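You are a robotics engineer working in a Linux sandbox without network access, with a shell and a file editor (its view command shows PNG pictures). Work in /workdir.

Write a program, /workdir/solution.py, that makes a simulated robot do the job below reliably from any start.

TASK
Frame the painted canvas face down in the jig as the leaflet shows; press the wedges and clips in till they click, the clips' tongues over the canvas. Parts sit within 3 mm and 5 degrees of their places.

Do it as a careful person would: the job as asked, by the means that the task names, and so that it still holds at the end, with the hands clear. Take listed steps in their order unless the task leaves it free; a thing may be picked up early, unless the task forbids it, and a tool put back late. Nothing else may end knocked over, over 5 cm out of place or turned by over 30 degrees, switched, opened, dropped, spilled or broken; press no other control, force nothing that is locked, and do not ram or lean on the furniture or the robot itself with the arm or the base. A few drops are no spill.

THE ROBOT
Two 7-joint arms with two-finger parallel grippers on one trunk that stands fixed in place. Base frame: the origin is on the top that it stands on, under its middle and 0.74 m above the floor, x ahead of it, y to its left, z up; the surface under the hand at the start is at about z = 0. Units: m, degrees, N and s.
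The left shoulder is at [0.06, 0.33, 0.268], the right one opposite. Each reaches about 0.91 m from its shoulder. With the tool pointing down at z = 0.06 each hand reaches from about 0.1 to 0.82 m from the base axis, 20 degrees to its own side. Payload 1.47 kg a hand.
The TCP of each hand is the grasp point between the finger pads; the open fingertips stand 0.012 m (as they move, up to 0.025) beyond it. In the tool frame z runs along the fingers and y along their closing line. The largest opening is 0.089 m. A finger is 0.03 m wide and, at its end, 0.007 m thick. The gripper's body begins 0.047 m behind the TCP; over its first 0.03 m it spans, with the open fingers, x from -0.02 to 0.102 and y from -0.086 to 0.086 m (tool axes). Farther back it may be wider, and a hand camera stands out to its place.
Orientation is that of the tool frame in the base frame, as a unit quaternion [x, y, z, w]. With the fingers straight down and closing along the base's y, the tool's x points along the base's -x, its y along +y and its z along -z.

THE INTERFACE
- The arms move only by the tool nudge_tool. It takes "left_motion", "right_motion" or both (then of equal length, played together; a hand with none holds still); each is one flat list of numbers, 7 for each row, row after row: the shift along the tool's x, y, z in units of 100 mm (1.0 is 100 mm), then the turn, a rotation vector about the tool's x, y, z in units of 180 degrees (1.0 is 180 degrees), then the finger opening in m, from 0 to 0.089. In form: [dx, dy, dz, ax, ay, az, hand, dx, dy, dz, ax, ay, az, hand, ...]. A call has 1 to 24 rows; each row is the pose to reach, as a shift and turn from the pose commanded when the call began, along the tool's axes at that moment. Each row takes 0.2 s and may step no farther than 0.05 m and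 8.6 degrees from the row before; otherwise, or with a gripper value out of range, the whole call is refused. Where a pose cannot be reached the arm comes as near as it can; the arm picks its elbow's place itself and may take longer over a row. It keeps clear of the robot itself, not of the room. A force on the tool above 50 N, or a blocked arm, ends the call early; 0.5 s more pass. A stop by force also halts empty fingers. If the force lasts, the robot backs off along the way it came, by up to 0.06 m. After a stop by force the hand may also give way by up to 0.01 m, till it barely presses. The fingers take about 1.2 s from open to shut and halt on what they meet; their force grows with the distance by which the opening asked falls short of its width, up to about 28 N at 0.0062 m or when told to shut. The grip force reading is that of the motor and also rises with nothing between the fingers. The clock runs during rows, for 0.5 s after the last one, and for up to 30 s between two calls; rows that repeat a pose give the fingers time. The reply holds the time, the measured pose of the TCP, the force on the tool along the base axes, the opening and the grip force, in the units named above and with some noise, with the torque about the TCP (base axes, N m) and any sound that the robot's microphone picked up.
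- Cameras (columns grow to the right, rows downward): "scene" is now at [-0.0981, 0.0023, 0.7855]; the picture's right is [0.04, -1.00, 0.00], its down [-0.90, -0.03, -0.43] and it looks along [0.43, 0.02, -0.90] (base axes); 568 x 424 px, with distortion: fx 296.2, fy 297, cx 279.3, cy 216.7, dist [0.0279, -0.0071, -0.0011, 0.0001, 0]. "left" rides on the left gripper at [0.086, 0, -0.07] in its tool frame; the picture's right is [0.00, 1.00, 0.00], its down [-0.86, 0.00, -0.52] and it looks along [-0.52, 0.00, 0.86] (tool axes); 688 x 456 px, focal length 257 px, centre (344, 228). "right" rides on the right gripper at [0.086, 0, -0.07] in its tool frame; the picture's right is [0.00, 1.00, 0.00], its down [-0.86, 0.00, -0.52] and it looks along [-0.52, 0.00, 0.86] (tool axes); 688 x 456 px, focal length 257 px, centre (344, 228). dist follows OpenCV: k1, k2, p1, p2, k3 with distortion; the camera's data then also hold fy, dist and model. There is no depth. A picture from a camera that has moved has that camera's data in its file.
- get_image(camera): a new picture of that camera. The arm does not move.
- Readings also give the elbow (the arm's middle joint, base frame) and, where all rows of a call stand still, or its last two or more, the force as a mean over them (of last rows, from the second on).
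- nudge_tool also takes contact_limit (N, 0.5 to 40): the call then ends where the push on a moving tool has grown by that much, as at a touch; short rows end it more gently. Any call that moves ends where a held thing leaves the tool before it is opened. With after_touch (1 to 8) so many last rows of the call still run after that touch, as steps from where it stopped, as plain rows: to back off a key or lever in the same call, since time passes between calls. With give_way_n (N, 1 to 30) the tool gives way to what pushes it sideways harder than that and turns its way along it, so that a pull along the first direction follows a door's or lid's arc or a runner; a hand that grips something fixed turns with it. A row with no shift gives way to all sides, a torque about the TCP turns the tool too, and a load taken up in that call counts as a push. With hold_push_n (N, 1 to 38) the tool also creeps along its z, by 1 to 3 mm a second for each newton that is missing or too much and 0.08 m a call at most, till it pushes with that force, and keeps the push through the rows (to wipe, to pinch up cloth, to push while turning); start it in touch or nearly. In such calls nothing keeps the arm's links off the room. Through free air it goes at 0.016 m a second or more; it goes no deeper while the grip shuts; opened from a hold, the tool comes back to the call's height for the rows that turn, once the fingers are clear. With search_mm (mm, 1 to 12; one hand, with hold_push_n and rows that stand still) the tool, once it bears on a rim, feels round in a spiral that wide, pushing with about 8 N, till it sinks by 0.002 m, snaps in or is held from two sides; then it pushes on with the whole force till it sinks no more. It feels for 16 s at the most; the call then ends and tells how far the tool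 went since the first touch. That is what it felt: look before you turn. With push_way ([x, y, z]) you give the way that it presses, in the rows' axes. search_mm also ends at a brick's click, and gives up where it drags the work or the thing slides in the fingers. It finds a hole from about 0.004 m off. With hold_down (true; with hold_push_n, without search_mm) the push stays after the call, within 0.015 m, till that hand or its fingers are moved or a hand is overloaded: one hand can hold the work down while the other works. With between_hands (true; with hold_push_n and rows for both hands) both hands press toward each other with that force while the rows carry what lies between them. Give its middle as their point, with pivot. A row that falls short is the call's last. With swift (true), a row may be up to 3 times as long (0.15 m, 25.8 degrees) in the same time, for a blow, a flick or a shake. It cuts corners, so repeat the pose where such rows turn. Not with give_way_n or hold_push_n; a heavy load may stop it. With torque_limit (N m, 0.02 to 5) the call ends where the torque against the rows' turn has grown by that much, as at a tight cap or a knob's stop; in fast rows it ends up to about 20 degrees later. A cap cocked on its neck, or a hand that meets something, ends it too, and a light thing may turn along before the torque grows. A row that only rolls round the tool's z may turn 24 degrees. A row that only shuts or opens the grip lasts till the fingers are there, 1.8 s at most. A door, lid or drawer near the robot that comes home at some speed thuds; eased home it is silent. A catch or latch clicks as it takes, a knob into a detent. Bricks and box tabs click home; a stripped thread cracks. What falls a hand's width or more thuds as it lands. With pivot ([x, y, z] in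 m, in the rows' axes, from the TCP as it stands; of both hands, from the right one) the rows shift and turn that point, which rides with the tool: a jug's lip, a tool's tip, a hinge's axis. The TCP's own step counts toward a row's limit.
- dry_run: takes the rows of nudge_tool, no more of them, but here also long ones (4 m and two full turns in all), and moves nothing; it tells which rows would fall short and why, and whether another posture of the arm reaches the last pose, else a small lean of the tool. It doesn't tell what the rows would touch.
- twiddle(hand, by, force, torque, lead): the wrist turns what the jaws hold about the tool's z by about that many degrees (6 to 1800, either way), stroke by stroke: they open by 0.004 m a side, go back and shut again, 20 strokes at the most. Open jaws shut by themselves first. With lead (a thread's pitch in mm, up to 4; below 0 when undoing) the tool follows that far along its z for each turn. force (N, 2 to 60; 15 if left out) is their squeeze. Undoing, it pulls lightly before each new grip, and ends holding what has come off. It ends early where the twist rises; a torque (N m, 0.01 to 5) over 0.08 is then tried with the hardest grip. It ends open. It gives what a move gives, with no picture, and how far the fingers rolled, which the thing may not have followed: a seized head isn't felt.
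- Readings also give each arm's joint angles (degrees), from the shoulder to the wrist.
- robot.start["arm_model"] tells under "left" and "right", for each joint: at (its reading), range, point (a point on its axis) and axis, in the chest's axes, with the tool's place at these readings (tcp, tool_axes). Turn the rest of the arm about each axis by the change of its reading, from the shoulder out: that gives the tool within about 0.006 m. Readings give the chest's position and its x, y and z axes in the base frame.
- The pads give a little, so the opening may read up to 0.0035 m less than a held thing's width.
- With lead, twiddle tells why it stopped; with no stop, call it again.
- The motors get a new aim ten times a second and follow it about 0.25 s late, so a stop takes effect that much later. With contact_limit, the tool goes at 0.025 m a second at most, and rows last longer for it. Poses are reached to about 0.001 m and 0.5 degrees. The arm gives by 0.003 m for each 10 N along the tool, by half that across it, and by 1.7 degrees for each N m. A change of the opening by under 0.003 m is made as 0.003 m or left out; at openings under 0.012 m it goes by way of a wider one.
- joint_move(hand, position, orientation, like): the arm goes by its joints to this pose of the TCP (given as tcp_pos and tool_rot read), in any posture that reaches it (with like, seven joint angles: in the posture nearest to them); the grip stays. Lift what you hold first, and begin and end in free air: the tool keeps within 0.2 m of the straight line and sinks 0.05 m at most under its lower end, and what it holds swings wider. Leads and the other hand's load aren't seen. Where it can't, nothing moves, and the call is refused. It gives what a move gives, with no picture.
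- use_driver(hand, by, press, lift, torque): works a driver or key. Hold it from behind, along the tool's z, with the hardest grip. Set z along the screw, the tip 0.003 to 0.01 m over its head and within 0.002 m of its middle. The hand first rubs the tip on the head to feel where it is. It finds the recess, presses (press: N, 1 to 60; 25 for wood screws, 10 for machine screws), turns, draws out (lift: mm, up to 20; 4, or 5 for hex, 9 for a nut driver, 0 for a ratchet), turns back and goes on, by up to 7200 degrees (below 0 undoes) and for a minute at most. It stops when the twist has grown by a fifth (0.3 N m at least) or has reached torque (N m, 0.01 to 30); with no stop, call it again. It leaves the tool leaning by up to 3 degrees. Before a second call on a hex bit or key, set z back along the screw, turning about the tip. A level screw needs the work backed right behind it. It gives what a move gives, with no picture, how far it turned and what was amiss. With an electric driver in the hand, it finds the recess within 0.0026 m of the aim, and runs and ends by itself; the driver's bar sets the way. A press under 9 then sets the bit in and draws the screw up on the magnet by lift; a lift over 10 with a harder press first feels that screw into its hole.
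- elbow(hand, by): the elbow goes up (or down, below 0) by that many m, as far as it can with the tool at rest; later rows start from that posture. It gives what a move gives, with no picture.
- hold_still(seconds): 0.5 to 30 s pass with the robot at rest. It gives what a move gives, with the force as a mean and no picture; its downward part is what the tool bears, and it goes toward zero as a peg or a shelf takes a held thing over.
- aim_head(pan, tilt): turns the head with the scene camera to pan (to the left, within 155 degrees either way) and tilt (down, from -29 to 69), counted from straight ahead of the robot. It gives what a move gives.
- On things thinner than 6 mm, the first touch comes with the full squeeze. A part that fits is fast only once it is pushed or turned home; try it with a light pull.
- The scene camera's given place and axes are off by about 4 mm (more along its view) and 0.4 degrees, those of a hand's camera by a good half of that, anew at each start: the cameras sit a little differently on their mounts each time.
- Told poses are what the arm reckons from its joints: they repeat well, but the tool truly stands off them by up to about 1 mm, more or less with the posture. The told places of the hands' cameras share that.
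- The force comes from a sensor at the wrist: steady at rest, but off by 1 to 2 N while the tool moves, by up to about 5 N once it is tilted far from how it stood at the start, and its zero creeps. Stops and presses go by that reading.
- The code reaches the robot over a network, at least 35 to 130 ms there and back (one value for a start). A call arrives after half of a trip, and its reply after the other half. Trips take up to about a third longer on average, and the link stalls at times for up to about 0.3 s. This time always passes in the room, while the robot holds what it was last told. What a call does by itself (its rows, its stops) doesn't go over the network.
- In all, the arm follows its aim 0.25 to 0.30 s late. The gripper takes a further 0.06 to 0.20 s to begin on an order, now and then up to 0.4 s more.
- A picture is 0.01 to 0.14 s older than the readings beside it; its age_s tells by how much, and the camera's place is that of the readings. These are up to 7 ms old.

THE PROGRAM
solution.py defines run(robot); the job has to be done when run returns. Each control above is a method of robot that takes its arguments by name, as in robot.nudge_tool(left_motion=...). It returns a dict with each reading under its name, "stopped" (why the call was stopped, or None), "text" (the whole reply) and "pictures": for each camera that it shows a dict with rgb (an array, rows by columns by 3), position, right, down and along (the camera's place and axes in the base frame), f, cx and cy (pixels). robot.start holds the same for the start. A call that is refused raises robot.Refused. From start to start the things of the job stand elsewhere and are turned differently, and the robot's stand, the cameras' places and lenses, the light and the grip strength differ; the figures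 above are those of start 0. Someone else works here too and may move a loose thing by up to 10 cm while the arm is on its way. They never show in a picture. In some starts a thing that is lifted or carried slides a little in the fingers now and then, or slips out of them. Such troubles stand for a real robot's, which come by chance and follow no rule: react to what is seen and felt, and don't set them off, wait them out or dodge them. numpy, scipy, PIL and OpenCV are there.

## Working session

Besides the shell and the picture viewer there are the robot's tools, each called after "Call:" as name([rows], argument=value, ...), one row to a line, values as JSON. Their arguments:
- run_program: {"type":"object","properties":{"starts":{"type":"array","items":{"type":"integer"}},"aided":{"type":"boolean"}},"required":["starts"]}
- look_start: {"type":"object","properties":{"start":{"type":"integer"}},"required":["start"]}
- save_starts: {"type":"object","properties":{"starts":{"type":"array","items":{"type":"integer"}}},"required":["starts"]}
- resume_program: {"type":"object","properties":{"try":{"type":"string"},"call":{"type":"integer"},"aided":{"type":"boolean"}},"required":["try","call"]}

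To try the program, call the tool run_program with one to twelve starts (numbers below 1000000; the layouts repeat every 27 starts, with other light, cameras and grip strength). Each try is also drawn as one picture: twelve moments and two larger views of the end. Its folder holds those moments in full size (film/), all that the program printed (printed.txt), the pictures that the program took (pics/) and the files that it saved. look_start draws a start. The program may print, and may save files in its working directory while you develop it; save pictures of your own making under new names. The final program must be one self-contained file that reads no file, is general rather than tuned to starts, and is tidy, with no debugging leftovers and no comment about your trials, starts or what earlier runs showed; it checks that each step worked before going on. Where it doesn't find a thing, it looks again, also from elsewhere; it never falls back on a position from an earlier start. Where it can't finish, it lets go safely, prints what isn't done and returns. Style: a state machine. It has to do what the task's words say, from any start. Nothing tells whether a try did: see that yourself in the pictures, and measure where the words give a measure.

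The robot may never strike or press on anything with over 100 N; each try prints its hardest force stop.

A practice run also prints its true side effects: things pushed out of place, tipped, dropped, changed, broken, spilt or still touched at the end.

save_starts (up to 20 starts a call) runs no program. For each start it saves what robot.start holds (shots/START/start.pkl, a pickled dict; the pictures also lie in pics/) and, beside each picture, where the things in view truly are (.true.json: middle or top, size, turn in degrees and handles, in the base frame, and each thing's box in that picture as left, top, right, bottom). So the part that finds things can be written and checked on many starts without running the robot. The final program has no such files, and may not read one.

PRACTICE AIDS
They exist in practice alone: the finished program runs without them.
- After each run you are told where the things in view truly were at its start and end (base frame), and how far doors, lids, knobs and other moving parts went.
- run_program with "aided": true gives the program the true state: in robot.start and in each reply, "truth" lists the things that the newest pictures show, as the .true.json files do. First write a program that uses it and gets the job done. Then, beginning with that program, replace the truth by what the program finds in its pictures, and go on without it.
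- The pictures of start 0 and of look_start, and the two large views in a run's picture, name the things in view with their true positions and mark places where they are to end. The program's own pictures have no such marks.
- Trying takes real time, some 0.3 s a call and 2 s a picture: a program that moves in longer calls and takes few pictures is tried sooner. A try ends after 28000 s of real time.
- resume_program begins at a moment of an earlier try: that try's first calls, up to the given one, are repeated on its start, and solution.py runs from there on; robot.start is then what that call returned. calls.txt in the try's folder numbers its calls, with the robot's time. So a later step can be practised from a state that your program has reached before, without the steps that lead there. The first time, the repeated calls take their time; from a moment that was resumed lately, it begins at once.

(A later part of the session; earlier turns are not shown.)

```bash
cd /workdir; cat src/c_vision.py src/d_arm.py
```

```text
# ------------------------------------------------------------------ pictures and edge fitting

BODY_ROW = 408      # the gripper's body fills the picture from about this row down


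def camera_pose(picture):
    axes = np.c_[picture['right'], picture['down'], picture['along']]
    return make_pose(Rotation.from_matrix(axes).as_matrix(), 1000 * np.asarray(picture['position']))


def ramp(values, low, high):
    return np.clip((values - low) / (high - low), 0, 1)


def colour_shares(rgb):
    """For each pixel, how much it looks like the green mat, like wood, white or dark."""
    red, green, blue = np.moveaxis(cv2.GaussianBlur(rgb.astype(np.float32), (0, 0), 0.6), 2, 0)
    light = (red + green + blue) / 3
    mat = ramp((green - (red + blue) / 2) / (light + 10), 0.06, 0.15) * ramp(green / (red + 1), 0.75, 0.85)
    mat_light = np.median(light[mat > 0.9]) if (mat > 0.9).mean() > 0.03 else 65.0
    wood = (1 - mat) * ramp((red - blue) / (red + blue + 20), 0.15, 0.23) * ramp(light / mat_light, 0.6, 0.9)
    white = (1 - mat - wood) * ramp(light / min(mat_light, 100), 1.4, 1.9)
    return {'mat': mat, 'wood': wood, 'white': white, 'dark': 1 - mat - wood - white}


def sample_image(image, pixels):
    """Bilinear samples of an image at a two-dimensional array of (column, row) pairs."""
    return cv2.remap(image, pixels.astype(np.float32), None, cv2.INTER_LINEAR,
                     borderMode=cv2.BORDER_REPLICATE)


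class View:
    """One picture of a hand camera, with the place from which it was taken."""

    def __init__(self, arm, picture):
        self.arm, self.opening = arm, arm.width
        self.told = make_pose(camera_pose(picture)[:3, :3] @ arm.mount[:3, :3].T, arm.pose[:3, 3] + arm.error)
        self.focal, self.centre = picture['f'], np.array([picture['cx'], picture['cy']]) - 0.5
        self.rgb = picture['rgb']
        self.size = self.rgb.shape[:2]
        self.soft = cv2.GaussianBlur(np.sqrt(self.rgb.astype(np.float32) + 4), (0, 0), 0.6)
        self.grain = float(np.median(np.linalg.norm(np.diff(self.soft[:BODY_ROW:3], axis=1), axis=2)))
        self.colours = colour_shares(self.rgb)
        self.slopes = self._slopes()
        self.mat, self.plain = self._plain_regions()
        self.mask_hand()

    @property
    def tool(self):
        return shift(*-self.arm.error) @ self.told

    @property
    def camera(self):
        return self.tool @ self.arm.mount @ self.arm.correction

    @property
    def eye(self):
        return self.camera[:3, 3]

    def _slopes(self):
        """The change of colour along the rows and along the columns, in units of its usual size."""
        blurred = cv2.GaussianBlur(self.soft, (0, 0), 0.8)
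        slopes = np.array([cv2.Sobel(blurred, -1, 1, 0), cv2.Sobel(blurred, -1, 0, 1)])
        return slopes / (np.median(np.sqrt((slopes[:, :BODY_ROW:2, ::2] ** 2).sum(axis=(0, 3)))) + 0.07)

    def _plain_regions(self):
        """Which pixels show the mat, also in shadow, and which lie on any wide surface without edges."""
        calm = ((self.slopes ** 2).sum(axis=(0, 3)) < 2.2 ** 2).astype(np.uint8)
        labels = cv2.connectedComponents(cv2.erode(calm, np.ones((3, 3), np.uint8)), connectivity=4)[1]
        rays = (np.indices(self.size)[::-1].reshape(2, -1).T - self.centre) / self.focal
        depths = (self.eye[2] - 15) / np.maximum(-rays @ self.camera[2, :2] - self.camera[2, 2], 0.2)
        wide = np.bincount(labels.ravel(), (depths / self.focal) ** 2) > 900
        green = np.bincount(labels.ravel(), self.colours['mat'].ravel() - 0.4) > 0
        grown = [cv2.dilate((chosen[labels] & (labels > 0)).astype(np.uint8), np.ones((5, 5), np.uint8))
                 for chosen in (green, wide)]
        return [np.maximum(region, self.colours['mat']) for region in grown]

    def mask_hand(self):
        """Mark the pixels that show neither the hand nor the picture's border."""
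        hand = self.silhouette(finger_corners(self.opening), self.tool, self.arm.slack)
        hand[BODY_ROW:], hand[:3], hand[:, :3], hand[:, -3:] = True, True, True, True
        self.free = ~hand

    def project(self, points):
        """The pixels of these points and their depths."""
        local = apply(inverse(self.camera), points)
        return self.centre + self.focal * local[..., :2] / np.maximum(local[..., 2:], 5.0), local[..., 2]

    def ground(self, pixel, height):
        """The point at this height that a pixel shows."""
        ray = self.camera[:3, :3] @ np.r_[(np.asarray(pixel) - self.centre) / self.focal, 1.0]
        return self.eye + ray * (height - self.eye[2]) / min(ray[2], -0.05)

    def at(self, image, pixels):
        """The nearest values of a picture-sized array."""
        column, row = np.moveaxis(np.rint(pixels).astype(int), -1, 0)
        return image[row.clip(0, self.size[0] - 1), column.clip(0, self.size[1] - 1)]

    def shows(self, points, screens=()):
        """Whether these points are in the picture, with neither the hand nor a screen before them."""
        pixels, depth = self.project(points)
        shown = (depth > 20) & self.at(self.free, pixels)
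        for solids in screens:
            shown[shown] = ~solids.hide(points[shown], self.eye)
        return shown

    def silhouette(self, corner_sets, pose, grow=0):
        """The pixels that these solids cover, widened by grow pixels."""
        mask = np.zeros(self.size, np.uint8)
        for corners in corner_sets:
            pixels, depth = self.project(apply(pose, corners))
            if depth.max() > 20:
                outline = cv2.convexHull(np.rint(pixels * 16).astype(np.int32))
                cv2.fillConvexPoly(mask, outline, 1, shift=4)
        return cv2.dilate(mask, np.ones((2 * grow + 1,) * 2, np.uint8)) > 0

    def find_edges(self, pixels, normals, reach):
        """The offset along each normal to the most likely edge within reach, and that edge's weight."""
        offsets = np.arange(-reach - 1, reach + 1.01, 0.5)
        across = pixels[:, None] + offsets[:, None] * normals[:, None]
        along = normals[:, None, ::-1] * (-1.5, 1.5)
        profile = sum(sample_image(self.soft, across + k * along) for k in (-1, 0, 1)) / 3
        slope = np.linalg.norm(profile[:, 2:] - profile[:, :-2], axis=2)
        offsets, middle = offsets[2:-2], slope[:, 1:-1]
        peaks = (middle >= slope[:, :-2]) & (middle > slope[:, 2:])
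        liking = peaks * np.sqrt(np.maximum(middle - self.grain, 0)) * np.exp(-(offsets / reach) ** 2)
        best, rows = liking.argmax(axis=1), np.arange(len(pixels))
        before, peak, after = (slope[rows, best + k] for k in range(3))
        fine = np.clip((before - after) / np.minimum(before - 2 * peak + after, -1e-6), -1, 1)
        weight = np.clip((peak - 1.5 * self.grain - 0.05) / 0.7, 0, 1) * (liking.max(axis=1) > 0)
        return offsets[best] + 0.25 * fine, weight


@dataclass
class Edges:
    """Model edge points matched in one picture; gains are pixels across the edge for each mm."""
    points: np.ndarray
    gains: np.ndarray
    offsets: np.ndarray
    weights: np.ndarray
    outline: np.ndarray     # whether each lies where the surface turns away from the camera

    def jacobian(self, frame):
        """How the edges move in the picture when the model shifts and turns in this frame."""
        moments = np.cross(self.points - frame[:3, 3], self.gains)
        return np.c_[self.gains @ frame[:3, :3], moments @ frame[:3, :3]]


def match_edges(view, shape, pose, reach, screens=()):
    camera = view.camera
    seen, outline = shape.edges_seen(apply(inverse(pose), camera[:3, 3]))
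    used = view.shows(apply(pose, shape.points[seen]), screens)
    points, tangents = apply(pose, shape.points[seen[used]]), shape.tangents[seen[used]] @ pose[:3, :3].T
    if not len(points):
        return Edges(points, points, np.zeros(0), np.zeros(0), outline[used])
    pixels, depth = view.project(points)
    along = view.project(points + 0.1 * tangents)[0] - pixels
    normals = unit(along)[:, ::-1] * (-1, 1)
    gains = np.c_[normals * view.focal, -(normals * (pixels - view.centre)).sum(axis=1)] / depth[:, None]
    offsets, weights = view.find_edges(pixels, normals, reach)
    foreshortening = np.linalg.norm(along, axis=1) * depth / (0.1 * view.focal)
    return Edges(points, gains @ camera[:3, :3].T, offsets, weights * np.minimum(foreshortening, 1), outline[used])


def robust_step(jacobian, offsets, weights, spread, moved, scale):
    """A least-squares step that ignores stray edges and keeps to a prior with the given spread."""
    prior, step = (0.7 / spread) ** 2, np.zeros(len(spread))
    for widening in (3, 1.5, 1, 1):
        trust = weights / (1 + ((offsets - jacobian @ step) / (widening * scale)) ** 2) ** 2
        step = np.linalg.solve(jacobian.T @ (jacobian * trust[:, None]) + np.diag(prior),
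                               jacobian.T @ (trust * offsets) - prior * moved)
    return step


def spread_of(shifts, turns):
    return np.maximum(np.r_[shifts, np.radians(turns)], 1e-6)


LYING = spread_of((10, 10, 0), (0, 0, 15))
FLOATING = spread_of((10, 10, 6), (0, 0, 15))
TUMBLED = spread_of((10, 10, 5), (10, 10, 15))
SETTLED = spread_of((0.5, 0.5, 0), (0, 0, 0.4))
STEADY = spread_of((1, 0.1, 0.1), (0.1, 0.1, 0.1))
SLID = spread_of((4, 0.1, 1.5), (0.1, 0.3, 0.1))
SWUNG = spread_of((4, 0, 1.5), (0, 5, 0))


def edge_step(found, jacobians, spread, moved, reach):
    return robust_step(np.concatenate(jacobians), np.concatenate([edges.offsets for edges in found]),
                       np.concatenate([edges.weights for edges in found]), spread, moved, reach / 3)


def fit_pose(shape, pose, views, spread=LYING, reaches=(5, 4, 3, 2, 2), screens=(), axes=np.eye(3)):
    """Move a model onto its edges in the pictures; spread is its freedom along and about the axes."""
    moved = np.zeros(6)
    for reach in reaches:
        frame = make_pose(axes, apply(pose, shape.middle))
        found = [match_edges(view, shape, pose, reach, screens) for view in views]
        step = edge_step(found, [edges.jacobian(frame) for edges in found], spread, moved, reach)
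        pose, moved = frame @ twist(step) @ inverse(frame) @ pose, moved + step
    return pose


def edge_support(shape, pose, view, screens=()):
    """The share of a model's edges that a picture bears out, for the worst of three directions."""
    edges = match_edges(view, shape, pose, 3, screens)
    support = np.minimum(4 * edges.weights, 1) * np.exp(-(edges.offsets / 1.5) ** 2)
    bearing = (unit(edges.gains) @ pose[:3, :3]) ** 2 * np.where(edges.outline, 1.0, 0.3)[:, None]
    slack = 0.01 * bearing.sum() + 1e-6
    return ((support @ bearing + slack * support.sum() / max(len(support), 1)) / (bearing.sum(axis=0) + slack)).min()


def mean_support(shape, pose, view, screens=()):
    """The share of a model's edges that a picture bears out closely."""
    edges = match_edges(view, shape, pose, 3, screens)
    counts = np.where(edges.outline, 1.0, 0.3)
    return (np.minimum(4 * edges.weights, 1) * np.exp(-(edges.offsets / 1.2) ** 2)) @ counts / (counts.sum() + 1)


def fit_held(shape, held, view):
    """The pose of a part in the tool frame; it counts as slid or turned only on clear evidence."""
    tool, small = view.tool, shape.radius < 50
    best = fit_pose(shape, tool @ held, [view], STEADY if small else SWUNG, axes=tool[:3, :3])
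    support = mean_support(shape, best, view)
    pitches = (0, -8, 8, -16, 16) if small else (0, -5, 5, -10, 10)
    for across, along, pitch in itertools.product((0, -5, 5), (0, 5), pitches) if support < 0.75 else ():
        slid = tool @ shift(across, 0, along + 18) @ turn(Y, pitch) @ shift(z=-18) @ held
        pose = fit_pose(shape, slid, [view], SLID if small else SWUNG, (8, 6, 4, 3, 2, 2), axes=tool[:3, :3])
        rival = mean_support(shape, pose, view) - 0.1 - 0.1 * small * (pitch != 0)
        if rival > support:
            best, support = pose, rival
    return inverse(tool) @ best, support


def calibrate(arm, jig_pose, views):
    """Find how a hand camera truly sits on its mount from pictures of the jig; gives the jig's pose."""
    spread = np.r_[LYING, spread_of((3, 3, 4), (0.4, 0.4, 0.4))]
    moved = np.zeros(12)
    for reach in (10, 8, 6, 4, 3, 2, 2):
        frame = shift(*jig_pose[:3, 3])
        found = [match_edges(view, SHAPES['jig'], jig_pose, reach) for view in views]
        jacobians = [np.c_[edges.jacobian(frame), -edges.jacobian(view.camera)] for edges, view in zip(found, views)]
        step = edge_step(found, jacobians, spread, moved, reach)
        jig_pose, moved = frame @ twist(step[:6]) @ inverse(frame) @ jig_pose, moved + step
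        arm.correction = arm.correction @ twist(step[6:])
    return jig_pose


# ------------------------------------------------------------------ the arms

SWIVELS = np.radians([0, 30, -30, 60, -60, 90, -90])
LINK_RADII = np.array([85, 65, 65, 75, 62, 60, 58, 56, 54, 54, 48, 48, 48], float)
HAND_BALLS, HAND_RADII = np.array([(0, 0, -110), (32.0, 0, -100), (0, 0, -20)]), np.array([60.0, 90.0, 60.0])
ARM_GAP = 182.0         # the robot keeps the middle lines of its two arms this far apart
DOWNWARD = turn(Y, 180)


class Arm:
    """One arm: its kinematics, its latest readings and the calls that move it."""

    def __init__(self, robot, name):
        self.robot, self.name = robot, name
        start = robot.start
        model, chest = start['arm_model'][name], np.array(start['chest position'])
        self.zero, self.limits = np.radians(model['at']), np.radians(model['range'])
        self.pivots, self.axes = 1000 * (model['point'] + chest), unit(np.array(model['axis']))
        self.crosses = np.cross(np.eye(3), self.axes[:, None])
        self.zero_pose = make_pose(Rotation.from_matrix(np.transpose(model['tool_axes'])).as_matrix(),
                                   1000 * (model['tcp'] + chest))
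        self.base, self.sense = self.pivots[0] * (1, 1, 0), np.sign(self.axes[0, 2])
        self.side = np.sign(self.base[1])
        self.error = np.zeros(3)        # how far the told TCP stands off the true one
        self.clicks = 0
        self.note(start)
        self.aim = self.pose            # the pose that was last commanded; rows count from it
        self.asked = min(self.width, WIDEST)
        self.mount = inverse(self.pose) @ camera_pose(start['pictures'][name])
        self.correction, self.slack = np.eye(4), 10
        self.home = self.postures(shift(300, 620 * self.side, 330) @ turn(Z, 180 + 50 * self.side) @ DOWNWARD)[0]

    def note(self, reply):
        self.reply = reply
        self.pose = make_pose(Rotation.from_quat(reply[self.name + '_tool_rot']).as_matrix(),
                              1000 * np.array(reply[self.name + '_tcp_pos']) - self.error)
        self.joints = np.radians(reply[self.name + '_joint angles'])
        self.width = 1000 * reply[self.name + '_grip_width']
        self.force = np.array(reply[self.name + '_ft_force'])
        self.clicks += 'snap' in reply.get('heard', '') or 'click' in reply.get('heard', '')
        return reply

    def forward(self, joints):
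        """The tool poses, joint pivots and joint axes for rows of joint angles in radians."""
        poses = np.tile(np.eye(4), (len(joints), 1, 1))
        rotation, offset = poses[:, :3, :3], poses[:, :3, 3]
        pivots, axes = [], []
        for angle, pivot, axis, cross in zip((joints - self.zero).T, self.pivots, self.axes, self.crosses):
            pivots.append(rotation @ pivot + offset)
            axes.append(rotation @ axis)
            angle = angle[:, None, None]
            rotation[:] = rotation @ (np.eye(3) + np.sin(angle) * cross + (1 - np.cos(angle)) * (cross @ cross))
            offset[:] = pivots[-1] - rotation @ pivot
        return poses @ self.zero_pose, np.stack(pivots, axis=1), np.stack(axes, axis=1)

    def solve(self, goals, seeds):
        """Joint angles near the seeds, with the third joint kept, and whether each reaches its goal."""
        joints, moving = np.array(seeds, float), [0, 1, 3, 4, 5, 6]
        for _ in range(25):
            poses, pivots, axes = self.forward(joints)
            twists = np.cross(poses[:, :3, :3], goals[..., :3, :3], axis=-2).sum(axis=2) / 2
            error = np.c_[goals[..., :3, 3] - poses[:, :3, 3], 300 * twists]
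            if np.abs(error).max() < 0.05:
                break
            rows = np.concatenate([np.cross(axes, poses[:, None, :3, 3] - pivots), 300 * axes], 2)[:, moving]
            step = np.linalg.solve(rows @ rows.transpose(0, 2, 1) + 30 * np.eye(6), rows @ error[..., None])[..., 0]
            joints[:, moving] += step / np.maximum(1, np.abs(step).max(axis=1, keepdims=True) / 0.5)
        facing = (poses[:, :3, :3] * goals[..., :3, :3]).sum(axis=(1, 2)) > 2
        return joints, facing & (np.abs(error).max(axis=1) < 0.5)

    def comfortable(self, joints):
        """Whether postures keep off the joint limits, the stretched elbow and the straight wrist."""
        margin = np.minimum(joints - self.limits[:, 0], self.limits[:, 1] - joints).min(axis=-1)
        return (margin > math.radians(5)) & (joints[..., 3] > 0.6) & (np.abs(joints[..., 5]) > 0.25)

    def postures(self, goal):
        """The comfortable postures that put the tool at the goal, the upright elbow first."""
        wrist = apply(goal, (0, 0, -250)) - self.base
        upright = align(goal[:3, 2], -Z) @ goal
        bearing, heading = math.atan2(wrist[1], wrist[0]), math.atan2(-upright[0, 1], upright[1, 1])
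        seeds = [(self.sense * bearing - 0.8 * swivel, 0, swivel, 2.2, 0, 0.9,
                  self.sense * (bearing - heading) + np.pi) for swivel in SWIVELS]
        joints, reached = self.solve(goal, seeds)
        joints = (joints + np.pi) % (2 * np.pi) - np.pi
        return joints[reached & self.comfortable(joints)]

    def balls(self, joints):
        """The tool poses, and the centres of balls that cover the links and then the hand."""
        poses, pivots, axes = self.forward(joints)
        shoulder, elbow, wrist = pivots[:, 1], pivots[:, 3], pivots[:, 4]
        back = axes[:, 4] * np.sign(((elbow - wrist) * axes[:, 4]).sum(axis=1, keepdims=True))
        centres = ([shoulder + share * (elbow - shoulder) for share in (0, 0.35, 0.7, 1)]
                   + [wrist + length * back for length in (320, 240, 160, 80)]
                   + [wrist + side * axes[:, 5] for side in (-35, 35)])
        in_tool = np.r_[[(0, 0, -270), (0, 0, -225), (0, 0, -180)], HAND_BALLS]
        return poses, np.concatenate([np.stack(centres, axis=1), apply_many(poses, in_tool)], axis=1)

    def glide(self, *goals, step=20.0, rest=1, **options):
        """Move the tool in straight lines through the goals, in one call."""
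        start, marks = inverse(self.aim), [np.zeros(6)]
        for goal in goals:
            first, last = marks[-1], untwist(start @ goal)
            count = max(np.linalg.norm((last - first)[:3]) / step, np.linalg.norm((last - first)[3:]) / 0.13, 1)
            count = min(math.ceil(count), (24 - rest) // len(goals))
            marks += [first + (last - first) * (k + 1) / count for k in range(count)]
        rows = [np.r_[mark[:3] / 100, mark[3:] / np.pi, self.asked / 1000] for mark in marks[1:] + marks[-1:] * rest]
        return self._call(self.robot.nudge_tool, goals[-1], **{self.name + '_motion': np.ravel(rows).tolist()}, **options)

    def swing(self, joints, pose):
        """Go by the joints to a posture, which puts the tool at this pose."""
        return self._call(self.robot.joint_move, pose, hand=self.name,
                          position=((pose[:3, 3] + self.error) / 1000).tolist(),
                          orientation=Rotation.from_matrix(pose[:3, :3]).as_quat().tolist(),
                          like=np.degrees(joints).tolist())

    def revise(self, error):
        """Take a newly measured offset of the told TCP into account."""
        self.error, self.pose, self.aim = self.error + error, shift(*-error) @ self.pose, shift(*-error) @ self.aim

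    def grip(self, opening, rest=0):
        self.asked = float(np.clip(opening, 0, WIDEST))
        return self.glide(self.aim, rest=rest)

    def look(self):
        view = View(self, self.robot.get_image(camera=self.name)['pictures'][self.name])
        self.pose = view.tool
        return view

    def _call(self, control, goal, **arguments):
        try:
            reply = self.note(control(**arguments))
        except self.robot.Refused as refusal:
            raise Trouble(f'the {self.name} arm refused a move: {refusal}') from refusal
        if reply['stopped']:
            way = goal[:3, 3] - self.aim[:3, 3]
            share = np.clip((self.pose[:3, 3] - self.aim[:3, 3]) @ way / max(way @ way, 1e-6), 0, 1)
            goal = self.aim @ twist(share * untwist(inverse(self.aim) @ goal))
        distance, angle = apart(self.pose, goal)
        self.aim = self.pose if distance > 1.5 or angle > 1 else goal
        return reply
```

```bash
cd /workdir; cat src/e_scene.py
```

```text
# ------------------------------------------------------------------ what stands on the bench

COUNTS = {'leaflet': 1, 'jig': 1, 'canvas': 1, 'block': 1, 'moulding': 4, 'clip': 4, 'wedge': 4}
COLOURS = {'leaflet': 'white', 'jig': 'dark', 'canvas': 'white', 'block': 'wood', 'moulding': 'wood',
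           'clip': 'white', 'wedge': 'dark', 'pad': 'dark'}
SMALL = ('clip', 'wedge')
# The directions, in a part's own frame, that can point up when it lies still.
RESTS = {'clip': [Y, -Y, -Z, X, unit(np.array([-15.5, 0, 27]))], 'wedge': [Z, -Z, Y, X]}
GOOD_MATCH = 0.45
MAP_STEP = 5.0
TOLERANCE = {'moulding': 2.8, 'canvas': 3.2, 'clip': 2.2}       # how far a corner may seem off its place
IN_HAND, FIXED = ('hand', 0), ('bench', 0)


def rectangle(x0, x1, y0, y1):
    return [(x0, y0), (x1, y0), (x1, y1), (x0, y1)]


def square(half):
    return rectangle(-half, half, -half, half)


# Large things as seen from above: a height, the headings to try, and patches that have
# (1) or lack (-1) the thing's colour, painted in this order.
PLANS = {
    'leaflet': (0, range(-40, 41, 3), [(rectangle(-30, 20, -240, 240), -1), (rectangle(0, 20, -211, 211), 1)]),
    'jig': (PLATE_TOP, range(0, 90, 3), [(square(150), -1), (square(124), 1)]),
    'canvas': (21, range(0, 90, 5), [(square(100), -1), (square(76), 1), (square(51), -1), (square(42), 0)]),
    'moulding': (BACK_TOP, range(0, 180, 4), [(rectangle(-118, 118, -33, 33), -1), (rectangle(-95, 95, -17, 17), 1)]),
}


@dataclass(eq=False)
class Thing:
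    kind: str
    pose: np.ndarray
    score: float = 0.0
    seen_from: float = np.inf       # the distance of the look that gave its pose
    seat: tuple = None              # where it has been put: see Scene.seat_pose, IN_HAND and FIXED
    clicked: bool = False
    failures: int = 0

    @property
    def shape(self):
        return SHAPES[self.kind]

    @property
    def middle(self):
        return apply(self.pose, self.shape.middle)

    @property
    def loose(self):
        return self.seat is None or self.seat[0] == 'block'

    @property
    def framed(self):
        return self.seat is not None and self.seat[0] == self.kind

    def distance(self, points):
        return self.shape.coarse.moved(self.pose).distance(points).min()


def resting(kind, up, height=0.0):
    """The pose of a part that lies at this height with that direction up, its middle over the origin."""
    shape, pose = SHAPES[kind], align(up, Z)
    middle = apply(pose, shape.middle)
    return shift(-middle[0], -middle[1], height - apply(pose, shape.corners)[:, 2].min()) @ pose


def skin_in_view(kind, pose, view, screens):
    """The pixels of a thing's surface that a picture shows, which of them face up, and their share."""
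    shape = SHAPES[kind]
    every = max(1, len(shape.skin) // 500)
    points, normals = apply(pose, shape.skin[::every]), shape.skin_normals[::every] @ pose[:3, :3].T
    facing = (unit(view.eye - points) * normals).sum(axis=1) > 0.2
    facing[facing] = ~shape.solids.moved(pose).hide(points[facing], view.eye)
    points, normals = points[facing], normals[facing]
    shown = view.shows(points, screens)
    return view.project(points[shown])[0], normals[shown, 2] > 0.45, shown.sum() / max(len(shown), 1)


def mat_around(kind, pose, view, screens):
    """How much of the bench just around a thing's foot looks like the mat."""
    corners = apply(pose, SHAPES[kind].corners)
    outline = cv2.convexHull(corners[corners[:, 2] < 45, :2].astype(np.float32))[:, 0].astype(float)
    sides = np.roll(outline, -1, axis=0) - outline
    outward = unit(sides)[:, ::-1] * (1, -1) * (24 if kind == 'canvas' else 9)
    points = np.concatenate([start + out + np.arange(0, 1, 8 / max(np.linalg.norm(side), 8))[:, None] * side
                             for start, out, side in zip(outline, outward, sides)])
    points = np.c_[points, np.full(len(points), 0.5)]
    points = points[view.shows(points, [SHAPES[kind].coarse.moved(pose), *screens])]
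    return (view.at(view.mat, view.project(points)[0]).sum() + 1) / (len(points) + 1)


def match_score(kind, pose, view, screens):
    """How well edges and colours bear a thing out, from 0 to 1, and how much of it is in view."""
    pixels, on_top, share = skin_in_view(kind, pose, view, screens)
    if not on_top.any():
        return 0.0, 0.0
    solid = 1 - view.at(view.colours['mat'], pixels).mean()
    coloured = min(1.0, view.at(view.colours[COLOURS[kind]], pixels[on_top]).mean() / 0.6)
    return edge_support(SHAPES[kind], pose, view, screens) * solid * coloured, share


def template_poses(kind, view, unknown, count):
    """The likeliest poses of a large thing, from a map of the picture as if seen from above."""
    height, headings, patches = PLANS[kind]
    cells = np.arange(-560, 561, MAP_STEP)
    origin = view.ground(view.centre, height)
    points = origin + np.stack([*np.meshgrid(cells, cells), np.zeros((len(cells),) * 2)], axis=-1)
    pixels, depth = view.project(points)
    evidence = (2 * view.colours[COLOURS[kind]] - 1) * unknown - (view.free & ~unknown) * 0.5
    chart = sample_image(evidence.astype(np.float32), pixels) * (depth > 20)
    half = int(max(np.linalg.norm(patch, axis=1).max() for patch, _ in patches) / MAP_STEP) + 1
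    answers = []
    for heading in headings:
        stencil = np.zeros((2 * half + 1,) * 2, np.float32)
        for patch, value in patches:
            corners = np.array(patch) @ turn(Z, heading)[:2, :2].T / MAP_STEP + half
            cv2.fillPoly(stencil, [np.rint(16 * corners).astype(np.int32)], value, shift=4)
        stencil /= np.where(stencil > 0, (stencil > 0).sum(), 2 * (stencil < 0).sum())
        answers.append(cv2.filter2D(chart, -1, stencil, borderType=cv2.BORDER_CONSTANT))
    answers, poses = np.array(answers), []
    for _ in range(count):
        index, row, column = np.unravel_index(answers.argmax(), answers.shape)
        if answers[index, row, column] < 0.55:
            break
        poses.append(shift(*points[row, column, :2], PAD_TOP * (kind == 'canvas')) @ turn(Z, headings[index]))
        similar = np.abs((np.array(headings) - headings[index] + 45) % 90 - 45) < 25
        answers[similar, max(row - 6, 0):row + 7, max(column - 6, 0):column + 7] = -1
    return poses


def edge_answers(view, pixels, known):
    """For eight directions, how much each of these pixels looks like a new edge across that direction."""
    slopes = np.array([sample_image(slope, pixels) for slope in view.slopes])
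    normals = circle(1.0, sides=16)[:8]
    sizes = np.linalg.norm(np.tensordot(normals, slopes, 1), axis=3)
    answers = ramp(sizes, 2, 6) * (sizes / (sizes.max(axis=0) + 1e-6)) ** 4
    answers = np.where(view.at(known, pixels), 0.4, answers).astype(np.float32)
    return np.array([cv2.GaussianBlur(cv2.dilate(answer, np.ones((2, 2), np.uint8)), (3, 3), 0) for answer in answers])


def small_poses(kind, view, evidence, pixel, height, ups, count=4):
    """The likeliest poses of a small part near a pixel, by its outline and its edges."""
    shape, spot = SHAPES[kind], view.ground(pixel, height + 8)
    half = int(1.3 * view.focal * shape.radius / view.project(spot)[1]) + 4
    scale = min(1.0, 30 / half)
    size, reach = round(half * scale), round(0.6 * half * scale)
    cells = np.arange(-size - reach, size + reach + 1) / scale
    pixels = pixel + np.stack(np.meshgrid(cells, cells), axis=-1)
    patch = sample_image(evidence, pixels)
    windows = sliding_window_view(edge_answers(view, pixels, evidence == 0), (2 * reach + 1,) * 2, axis=(1, 2))
    trials = []
    for up, heading in itertools.product(ups, range(0, 360 if kind == 'clip' or len(ups) > 9 else 180, 12)):
        pose = shift(*spot[:2]) @ turn(Z, heading) @ resting(kind, up, height)
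        stencil = np.zeros((2 * size + 1,) * 2, np.uint8)
        for corners in shape.corner_sets:
            outline = (view.project(apply(pose, corners))[0] - pixel) * scale + size
            cv2.fillConvexPoly(stencil, cv2.convexHull(np.rint(16 * outline).astype(np.int32)), 1, shift=4)
        weights = 2.0 * stencil - cv2.dilate(stencil, np.ones((5, 5), np.uint8))
        answer = cv2.matchTemplate(patch, weights.astype(np.float32), cv2.TM_CCORR) / np.abs(weights).sum()
        chosen, outline = shape.edges_seen(apply(inverse(pose), view.eye), 3)
        ends = [view.project(apply(pose, shape.points[chosen] + k * shape.tangents[chosen]))[0] for k in (0, 1)]
        along = ends[1] - ends[0]
        directions = (np.arctan2(along[:, 0], -along[:, 1]) % np.pi * 8 / np.pi).astype(int) % 8
        column, row = np.rint((ends[0] - pixel) * scale + size).astype(int).clip(0, 2 * size).T
        weights = np.linalg.norm(along, axis=1) * np.where(outline, 1.0, 0.3)
        answer = answer + 2 * np.tensordot(weights / weights.sum(), windows[directions, row, column], 1)
        _, value, _, corner = cv2.minMaxLoc(answer)
        moved = view.ground(pixel + cells[np.array(corner) + size], height + 8) - spot
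        trials.append((value, shift(*moved) @ pose))
    poses = []
    for value, pose in sorted(trials, key=lambda trial: -trial[0])[:40]:
        if len(poses) < count and value > 1.0 and all(
                apart(nearest_likeness(kind, pose, other), other)[1] > 25 for other in poses):
            poses.append(pose)
    return poses


class Scene:
    """The things found so far, kept up to date with every picture."""

    def __init__(self, arms):
        self.arms, self.things, self.lost = arms, [], []
        self.posts = [prism(circle(66, *arm.base[:2]), 0, 340) for arm in arms]
        self.posts += [box((arm.base[0] - 115, arm.base[0]), arm.base[1] + (-30, 30) * np.ones(2), (0, 70))
                       for arm in arms]
        self.posts.append(prism(circle(52), 0, 800, circle(60, -50)))
        self.fixed = Solids.around(self.posts)
        self.cells = box(np.arange(-60, 760, 20), np.arange(-900, 901, 20), (0,))
        self.on_mat = np.zeros(len(self.cells), bool)

    def of_kind(self, kind):
        return [thing for thing in self.things if thing.kind == kind]

    def one(self, kind):
        return max(self.of_kind(kind), key=lambda thing: thing.score, default=None)

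    def missing(self):
        return [kind for kind, count in COUNTS.items() if len(self.of_kind(kind)) < count]

    def seated(self, seat):
        return next((thing for thing in self.things if thing.seat == seat), None)

    def seat_pose(self, seat):
        """Where a part belongs. Seats are (kind, number), and ('block', hole) holds a clip for a while."""
        kind, number = seat
        if kind == 'block':
            return self.one('block').pose @ shift(BLOCK_HOLES[number], 0, BLOCK_TOP)
        if kind == 'moulding':
            return self.one('jig').pose @ QUARTERS[number] @ shift(0, -FRAME_HALF - 0.1, PLATE_TOP)
        sides = [self.seated(('moulding', k)).pose for k in range(4)]
        if kind == 'clip':
            return sides[number] @ shift(0, HOLE_INSET, BACK_TOP) @ turn(Z, 90)
        if kind == 'wedge':
            inset = POCKET_ALONG / 2 ** 0.5
            return mean_pose([sides[number] @ shift(FRAME_HALF - inset, inset, POCKET_FLOOR) @ turn(Z, 45),
                              sides[(number + 1) % 4] @ shift(inset - FRAME_HALF, inset, POCKET_FLOOR) @ turn(Z, -45)])
        return mean_pose([side @ shift(0, FRAME_HALF, LIP_TOP) @ quarter.T for side, quarter in zip(sides, QUARTERS)])

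    def open_seats(self, kind):
        """The (pose, seat, cost) of every way to put a part of this kind into an empty seat."""
        seats = [(kind, number) for number in range(COUNTS[kind]) if not self.seated((kind, number))]
        return [(pose, seat, 0.0) for seat in seats for pose in likenesses(kind, self.seat_pose(seat))]

    def stations(self, thing, pose, moves_left):
        """The (pose, seat, cost) of places where a part can be put down to be gripped anew."""
        kind, shape, places = thing.kind, thing.shape, []
        if kind == 'clip' and self.one('block') and pose[2, 2] < 0.95:
            for hole in range(len(BLOCK_HOLES)):
                seat = self.seat_pose(('block', hole))
                if all(other is thing or other.kind == 'block' or other.distance(seat[None, :3, 3] + 6 * Z) > 32
                       for other in self.things):
                    places += [(seat @ turn(Z, heading), ('block', hole), 0.0) for heading in range(0, 360, 30)]
        ups = [up for up in RESTS.get(kind, [Z])[:4] if kind != 'clip' or moves_left > 1]
        ups = [up for up in ups if moves_left > 1 or up[2] > 0.95]
        for rank, spot in enumerate(self.free_spots(thing, shape.radius + 30) if ups else []):
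            places += [(shift(*spot) @ turn(Z, heading) @ resting(kind, up), None, 2 + 0.3 * rank)
                       for up in ups for heading in range(0, 360, 45)]
        return places

    def free_spots(self, thing, radius):
        """A few spots of bare mat, well apart and within easy reach, the handiest for both arms first."""
        bare = self.on_mat & (self.solids([thing]).distance(self.cells + 2 * Z) > 0)
        grid = bare.reshape(len(np.unique(self.cells[:, 0])), -1).astype(np.uint8)
        room = 20 * cv2.distanceTransform(np.pad(grid, 1), cv2.DIST_L2, 5)[1:-1, 1:-1].ravel() - 10
        strains = [np.maximum(np.abs(np.linalg.norm(self.cells - arm.base, axis=1) - 450) - 160, 0) for arm in self.arms]
        costs = np.sum(strains, axis=0) + np.linalg.norm(self.cells - self.one('jig').middle, axis=1) / 5
        costs[(room < radius) | (self.solids([thing]).distance(self.cells + 2 * Z) < 0.7 * radius)] = np.inf
        spots = []
        while len(spots) < 5 and np.isfinite(costs.min()):
            spots.append(self.cells[costs.argmin()])
            costs[np.linalg.norm(self.cells - spots[-1], axis=1) < 120] = np.inf
        return spots

    def sweep(self):
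        """Spots from which to see the loose parts again and then the whole mat, row by row."""
        mat = self.cells[self.on_mat]
        grid = [np.array([x, y, 0.0]) for k, y in enumerate(range(-720, 721, 240)) for x in (130, 330, 530)[::(-1) ** k]]
        return [spot for spot in grid if not len(mat) or np.linalg.norm(mat - spot, axis=1).min() < 90]

    @staticmethod
    def carries(thing, tool):
        """Whether the hand works on top of this thing, so that it may come very close to it."""
        return thing.kind == 'block' and thing.distance(apply(tool, [(0, 0, 25)])) < 18 and tool[2, 3] > BLOCK_TOP + 12

    def solids(self, without=()):
        return Solids.joined([self.fixed] + [thing.shape.coarse.moved(thing.pose)
                                             for thing in self.things if thing not in without])

    def screens(self, *without):
        """What may hide a thing from the camera: everything else."""
        return [self.solids(without)]

    def obstacles(self, without=()):
        """What the arms must avoid; till the leaflet is found, it may stand anywhere."""
        unseen = [] if self.one('leaflet') else [Solids.around([box((-100, 900), (-1200, 1200), (0, 262))])]
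        return Solids.joined([self.solids(without)] + unseen)

    def find_landmarks(self, view):
        """Look for the jig and the leaflet with a camera whose true place is not known yet."""
        for kind in ('leaflet', 'jig'):
            if not self.one(kind):
                self._find_large(kind, view, FLOATING)

    def locate(self, view):
        """Correct the arm's told position against the jig and the frame, then the mouldings in it."""
        framed, moved = [thing for thing in self.of_kind('moulding') if thing.framed], np.zeros(6)
        for reach in (6, 4, 3, 2):
            found = [match_edges(view, thing.shape, thing.pose, reach, self.screens(thing))
                     for thing in framed + [self.one('jig')]]
            step = edge_step(found, [edges.jacobian(np.eye(4)) for edges in found],
                             spread_of((0.5, 0.5, 0.1), (0, 0, 0)), moved, reach)
            moved += step
            view.arm.revise(step[:3])
        for thing in framed:
            self.refit(thing, view, SETTLED)

    def refit(self, thing, view, spread):
        thing.pose = fit_pose(thing.shape, thing.pose, [view], spread, (6, 4, 3, 2, 2), self.screens(thing))

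    def sits(self, thing, view):
        """Whether a picture shows a part in its seat; its pose becomes the one that is seen."""
        screens, corners = self.screens(thing), thing.shape.corners
        pose = fit_pose(thing.shape, thing.pose, [view], LYING if thing.kind in SMALL else TUMBLED, screens=screens)
        seat = nearest_likeness(thing.kind, self.seat_pose(thing.seat), pose)
        score, share = match_score(thing.kind, pose, view, screens)
        off = np.linalg.norm(apply(pose, corners) - apply(seat, corners), axis=1).max()
        print('sits', thing.kind, d6(seat, pose), round(off, 1), round(score, 2), round(share, 2))
        if off > TOLERANCE[thing.kind]:
            thing.pose = pose
        return share < 0.25 or score > 0.3 and off <= TOLERANCE[thing.kind]

    def lose(self, thing):
        if thing in self.things:
            self.things.remove(thing)
            self.lost.append(thing)

    def observe(self, view):
        """Update the loose things that a picture shows, drop those that have gone and add new ones."""
        doubted = [thing for thing in self.things if thing.loose and not self._confirm(thing, view)]
        self.things = [thing for thing in self.things if thing not in doubted]
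        known = len(self.things)
        for kind in PLANS:
            if any(COLOURS[wanted] == 'wood' if kind == 'moulding' else wanted == kind for wanted in self.missing()):
                self._find_large(kind, view, LYING)
        while self._find_small(view):
            pass
        found = self.things[known:]
        for thing in doubted:
            pixels = skin_in_view(thing.kind, thing.pose, view, self.screens(*found))[0]
            again = min((new for new in found if new.kind == thing.kind), default=None,
                        key=lambda new: np.linalg.norm(new.middle - thing.middle))
            if again and (np.linalg.norm(again.middle - thing.middle) < thing.shape.radius or COUNTS[thing.kind] == 1):
                thing.pose, thing.score, thing.seen_from, thing.seat = again.pose, again.score, again.seen_from, None
                self.things[self.things.index(again)] = thing
                found.remove(again)
            elif thing.kind == 'leaflet' or (len(pixels) and view.at(view.colours['mat'], pixels).mean() < 0.35
                                             and np.linalg.norm(thing.middle - view.eye) > 250):
                self.things.append(thing)
            else:
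                self.lost.append(thing)
        shown = view.shows(self.cells, self.screens()) & (np.linalg.norm(self.cells - view.eye, axis=1) < 650)
        self.on_mat[shown] = view.at(view.mat, view.project(self.cells[shown])[0]) > 0.5

    def _confirm(self, thing, view):
        """Whether a thing can stay as known; a small part that is seen from nearer is sought anew."""
        screens, distance = self.screens(thing), np.linalg.norm(thing.middle - view.eye)
        share = skin_in_view(thing.kind, thing.pose, view, screens)[2]
        if distance > 600 or share < 0.4:
            return True
        if thing.kind in SMALL and not thing.seat and share > 0.7 and distance / share < 0.8 * thing.seen_from:
            return False
        wide = int(np.clip(1200 / distance, 3, 9))
        pose = fit_pose(thing.shape, thing.pose, [view], reaches=(wide, wide, 3, 2, 2), screens=screens)
        score = match_score(thing.kind, pose, view, screens)[0]
        if score < GOOD_MATCH:
            return False
        if distance / share < 1.2 * thing.seen_from or apart(pose, thing.pose)[0] > distance / 80:
            thing.pose, thing.score, thing.seen_from = pose, score, distance / share
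        return True

    def _unknown(self, view, grow):
        """The pixels that no known thing accounts for."""
        unknown = view.free & ~view.silhouette(self.posts, np.eye(4))
        for thing in self.things:
            unknown &= ~view.silhouette(thing.shape.corner_sets, thing.pose, grow)
        return unknown

    def _best(self, trials, view, reaches, spread=LYING):
        """Fit each (kind, pose) and keep the best as a new thing, if the picture bears it out."""
        screens, found = self.screens(), []
        for kind, pose in trials:
            shape = SHAPES[kind]
            pose = fit_pose(shape, pose, [view], spread, reaches, screens)
            score, share = match_score(kind, pose, view, screens)
            if (score > GOOD_MATCH and share > (0.3 if kind == 'leaflet' else 0.55)
                    and mat_around(kind, pose, view, screens) > 0.45
                    and (kind not in SMALL or screens[0].distance(apply(pose, shape.points[::5])).min() > -2.5)):
                found.append(Thing(kind, pose, score))
                found[-1].seen_from = np.linalg.norm(found[-1].middle - view.eye) / share
        best = max(found, key=lambda thing: thing.score - 0.15 * (thing.kind == 'wedge' and thing.pose[2, 2] < 0.9),
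                   default=None)
        if best:
            self.things.append(best)
        return best

    def _find_large(self, kind, view, spread):
        unknown = self._unknown(view, 1)
        for pose in template_poses(kind, view, unknown, 2 * COUNTS[kind] + 3):
            pixels = skin_in_view(kind, pose, view, ())[0]
            if len(pixels) and view.at(unknown, pixels).mean() > 0.6:
                trials = [(kind, pose)]
                if kind == 'moulding':
                    trials = [('block', pose)] + [(kind, pose @ half @ shift(along, -17))
                                                  for half in QUARTERS[::2] for along in (-8, 8)]
                reaches = (12, 10, 8, 5, 3, 2) if kind == 'leaflet' else (6, 5, 4, 3, 2)
                found = self._best(trials, view, reaches, spread)
                if found and kind == 'canvas' and not self.of_kind('pad'):
                    self.things.append(Thing('pad', shift(z=-PAD_TOP) @ found.pose, seat=FIXED))
                if found:
                    unknown = self._unknown(view, 1)

    def _find_small(self, view):
        """Try each blob that no known thing accounts for; tells whether one may hold a further part."""
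        unknown, more = self._unknown(view, 2), False
        foreign = 1 - view.mat
        evidence = ((2 * foreign - 1) * unknown).astype(np.float32)
        blobs = cv2.morphologyEx((evidence > 0).astype(np.uint8), cv2.MORPH_OPEN, np.ones((3, 3), np.uint8))
        _, labels, stats, centres = cv2.connectedComponentsWithStats(blobs)
        for label in range(1, len(centres)):
            spot = view.ground(centres[label], 8)
            area = stats[label, cv2.CC_STAT_AREA] * (view.project(spot)[1] / view.focal) ** 2
            if not 70 < area < 2500 or np.linalg.norm(spot - view.eye) > 600:
                continue
            kind = 'clip' if view.colours['white'][labels == label].mean() > 0.12 else 'wedge'
            ups = [up for up in RESTS[kind] if kind == 'clip' or up[2] > -0.9]
            poses = small_poses(kind, view, evidence, centres[label], 0.0, ups)
            found = self._best([(kind, pose) for pose in poses], view, (3, 3, 2, 2))
            if found:
                left = (labels == label) & ~view.silhouette(found.shape.corner_sets, found.pose, 2)
                more |= 70 < area * left.sum() / stats[label, cv2.CC_STAT_AREA] < 0.8 * area
        return more
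```

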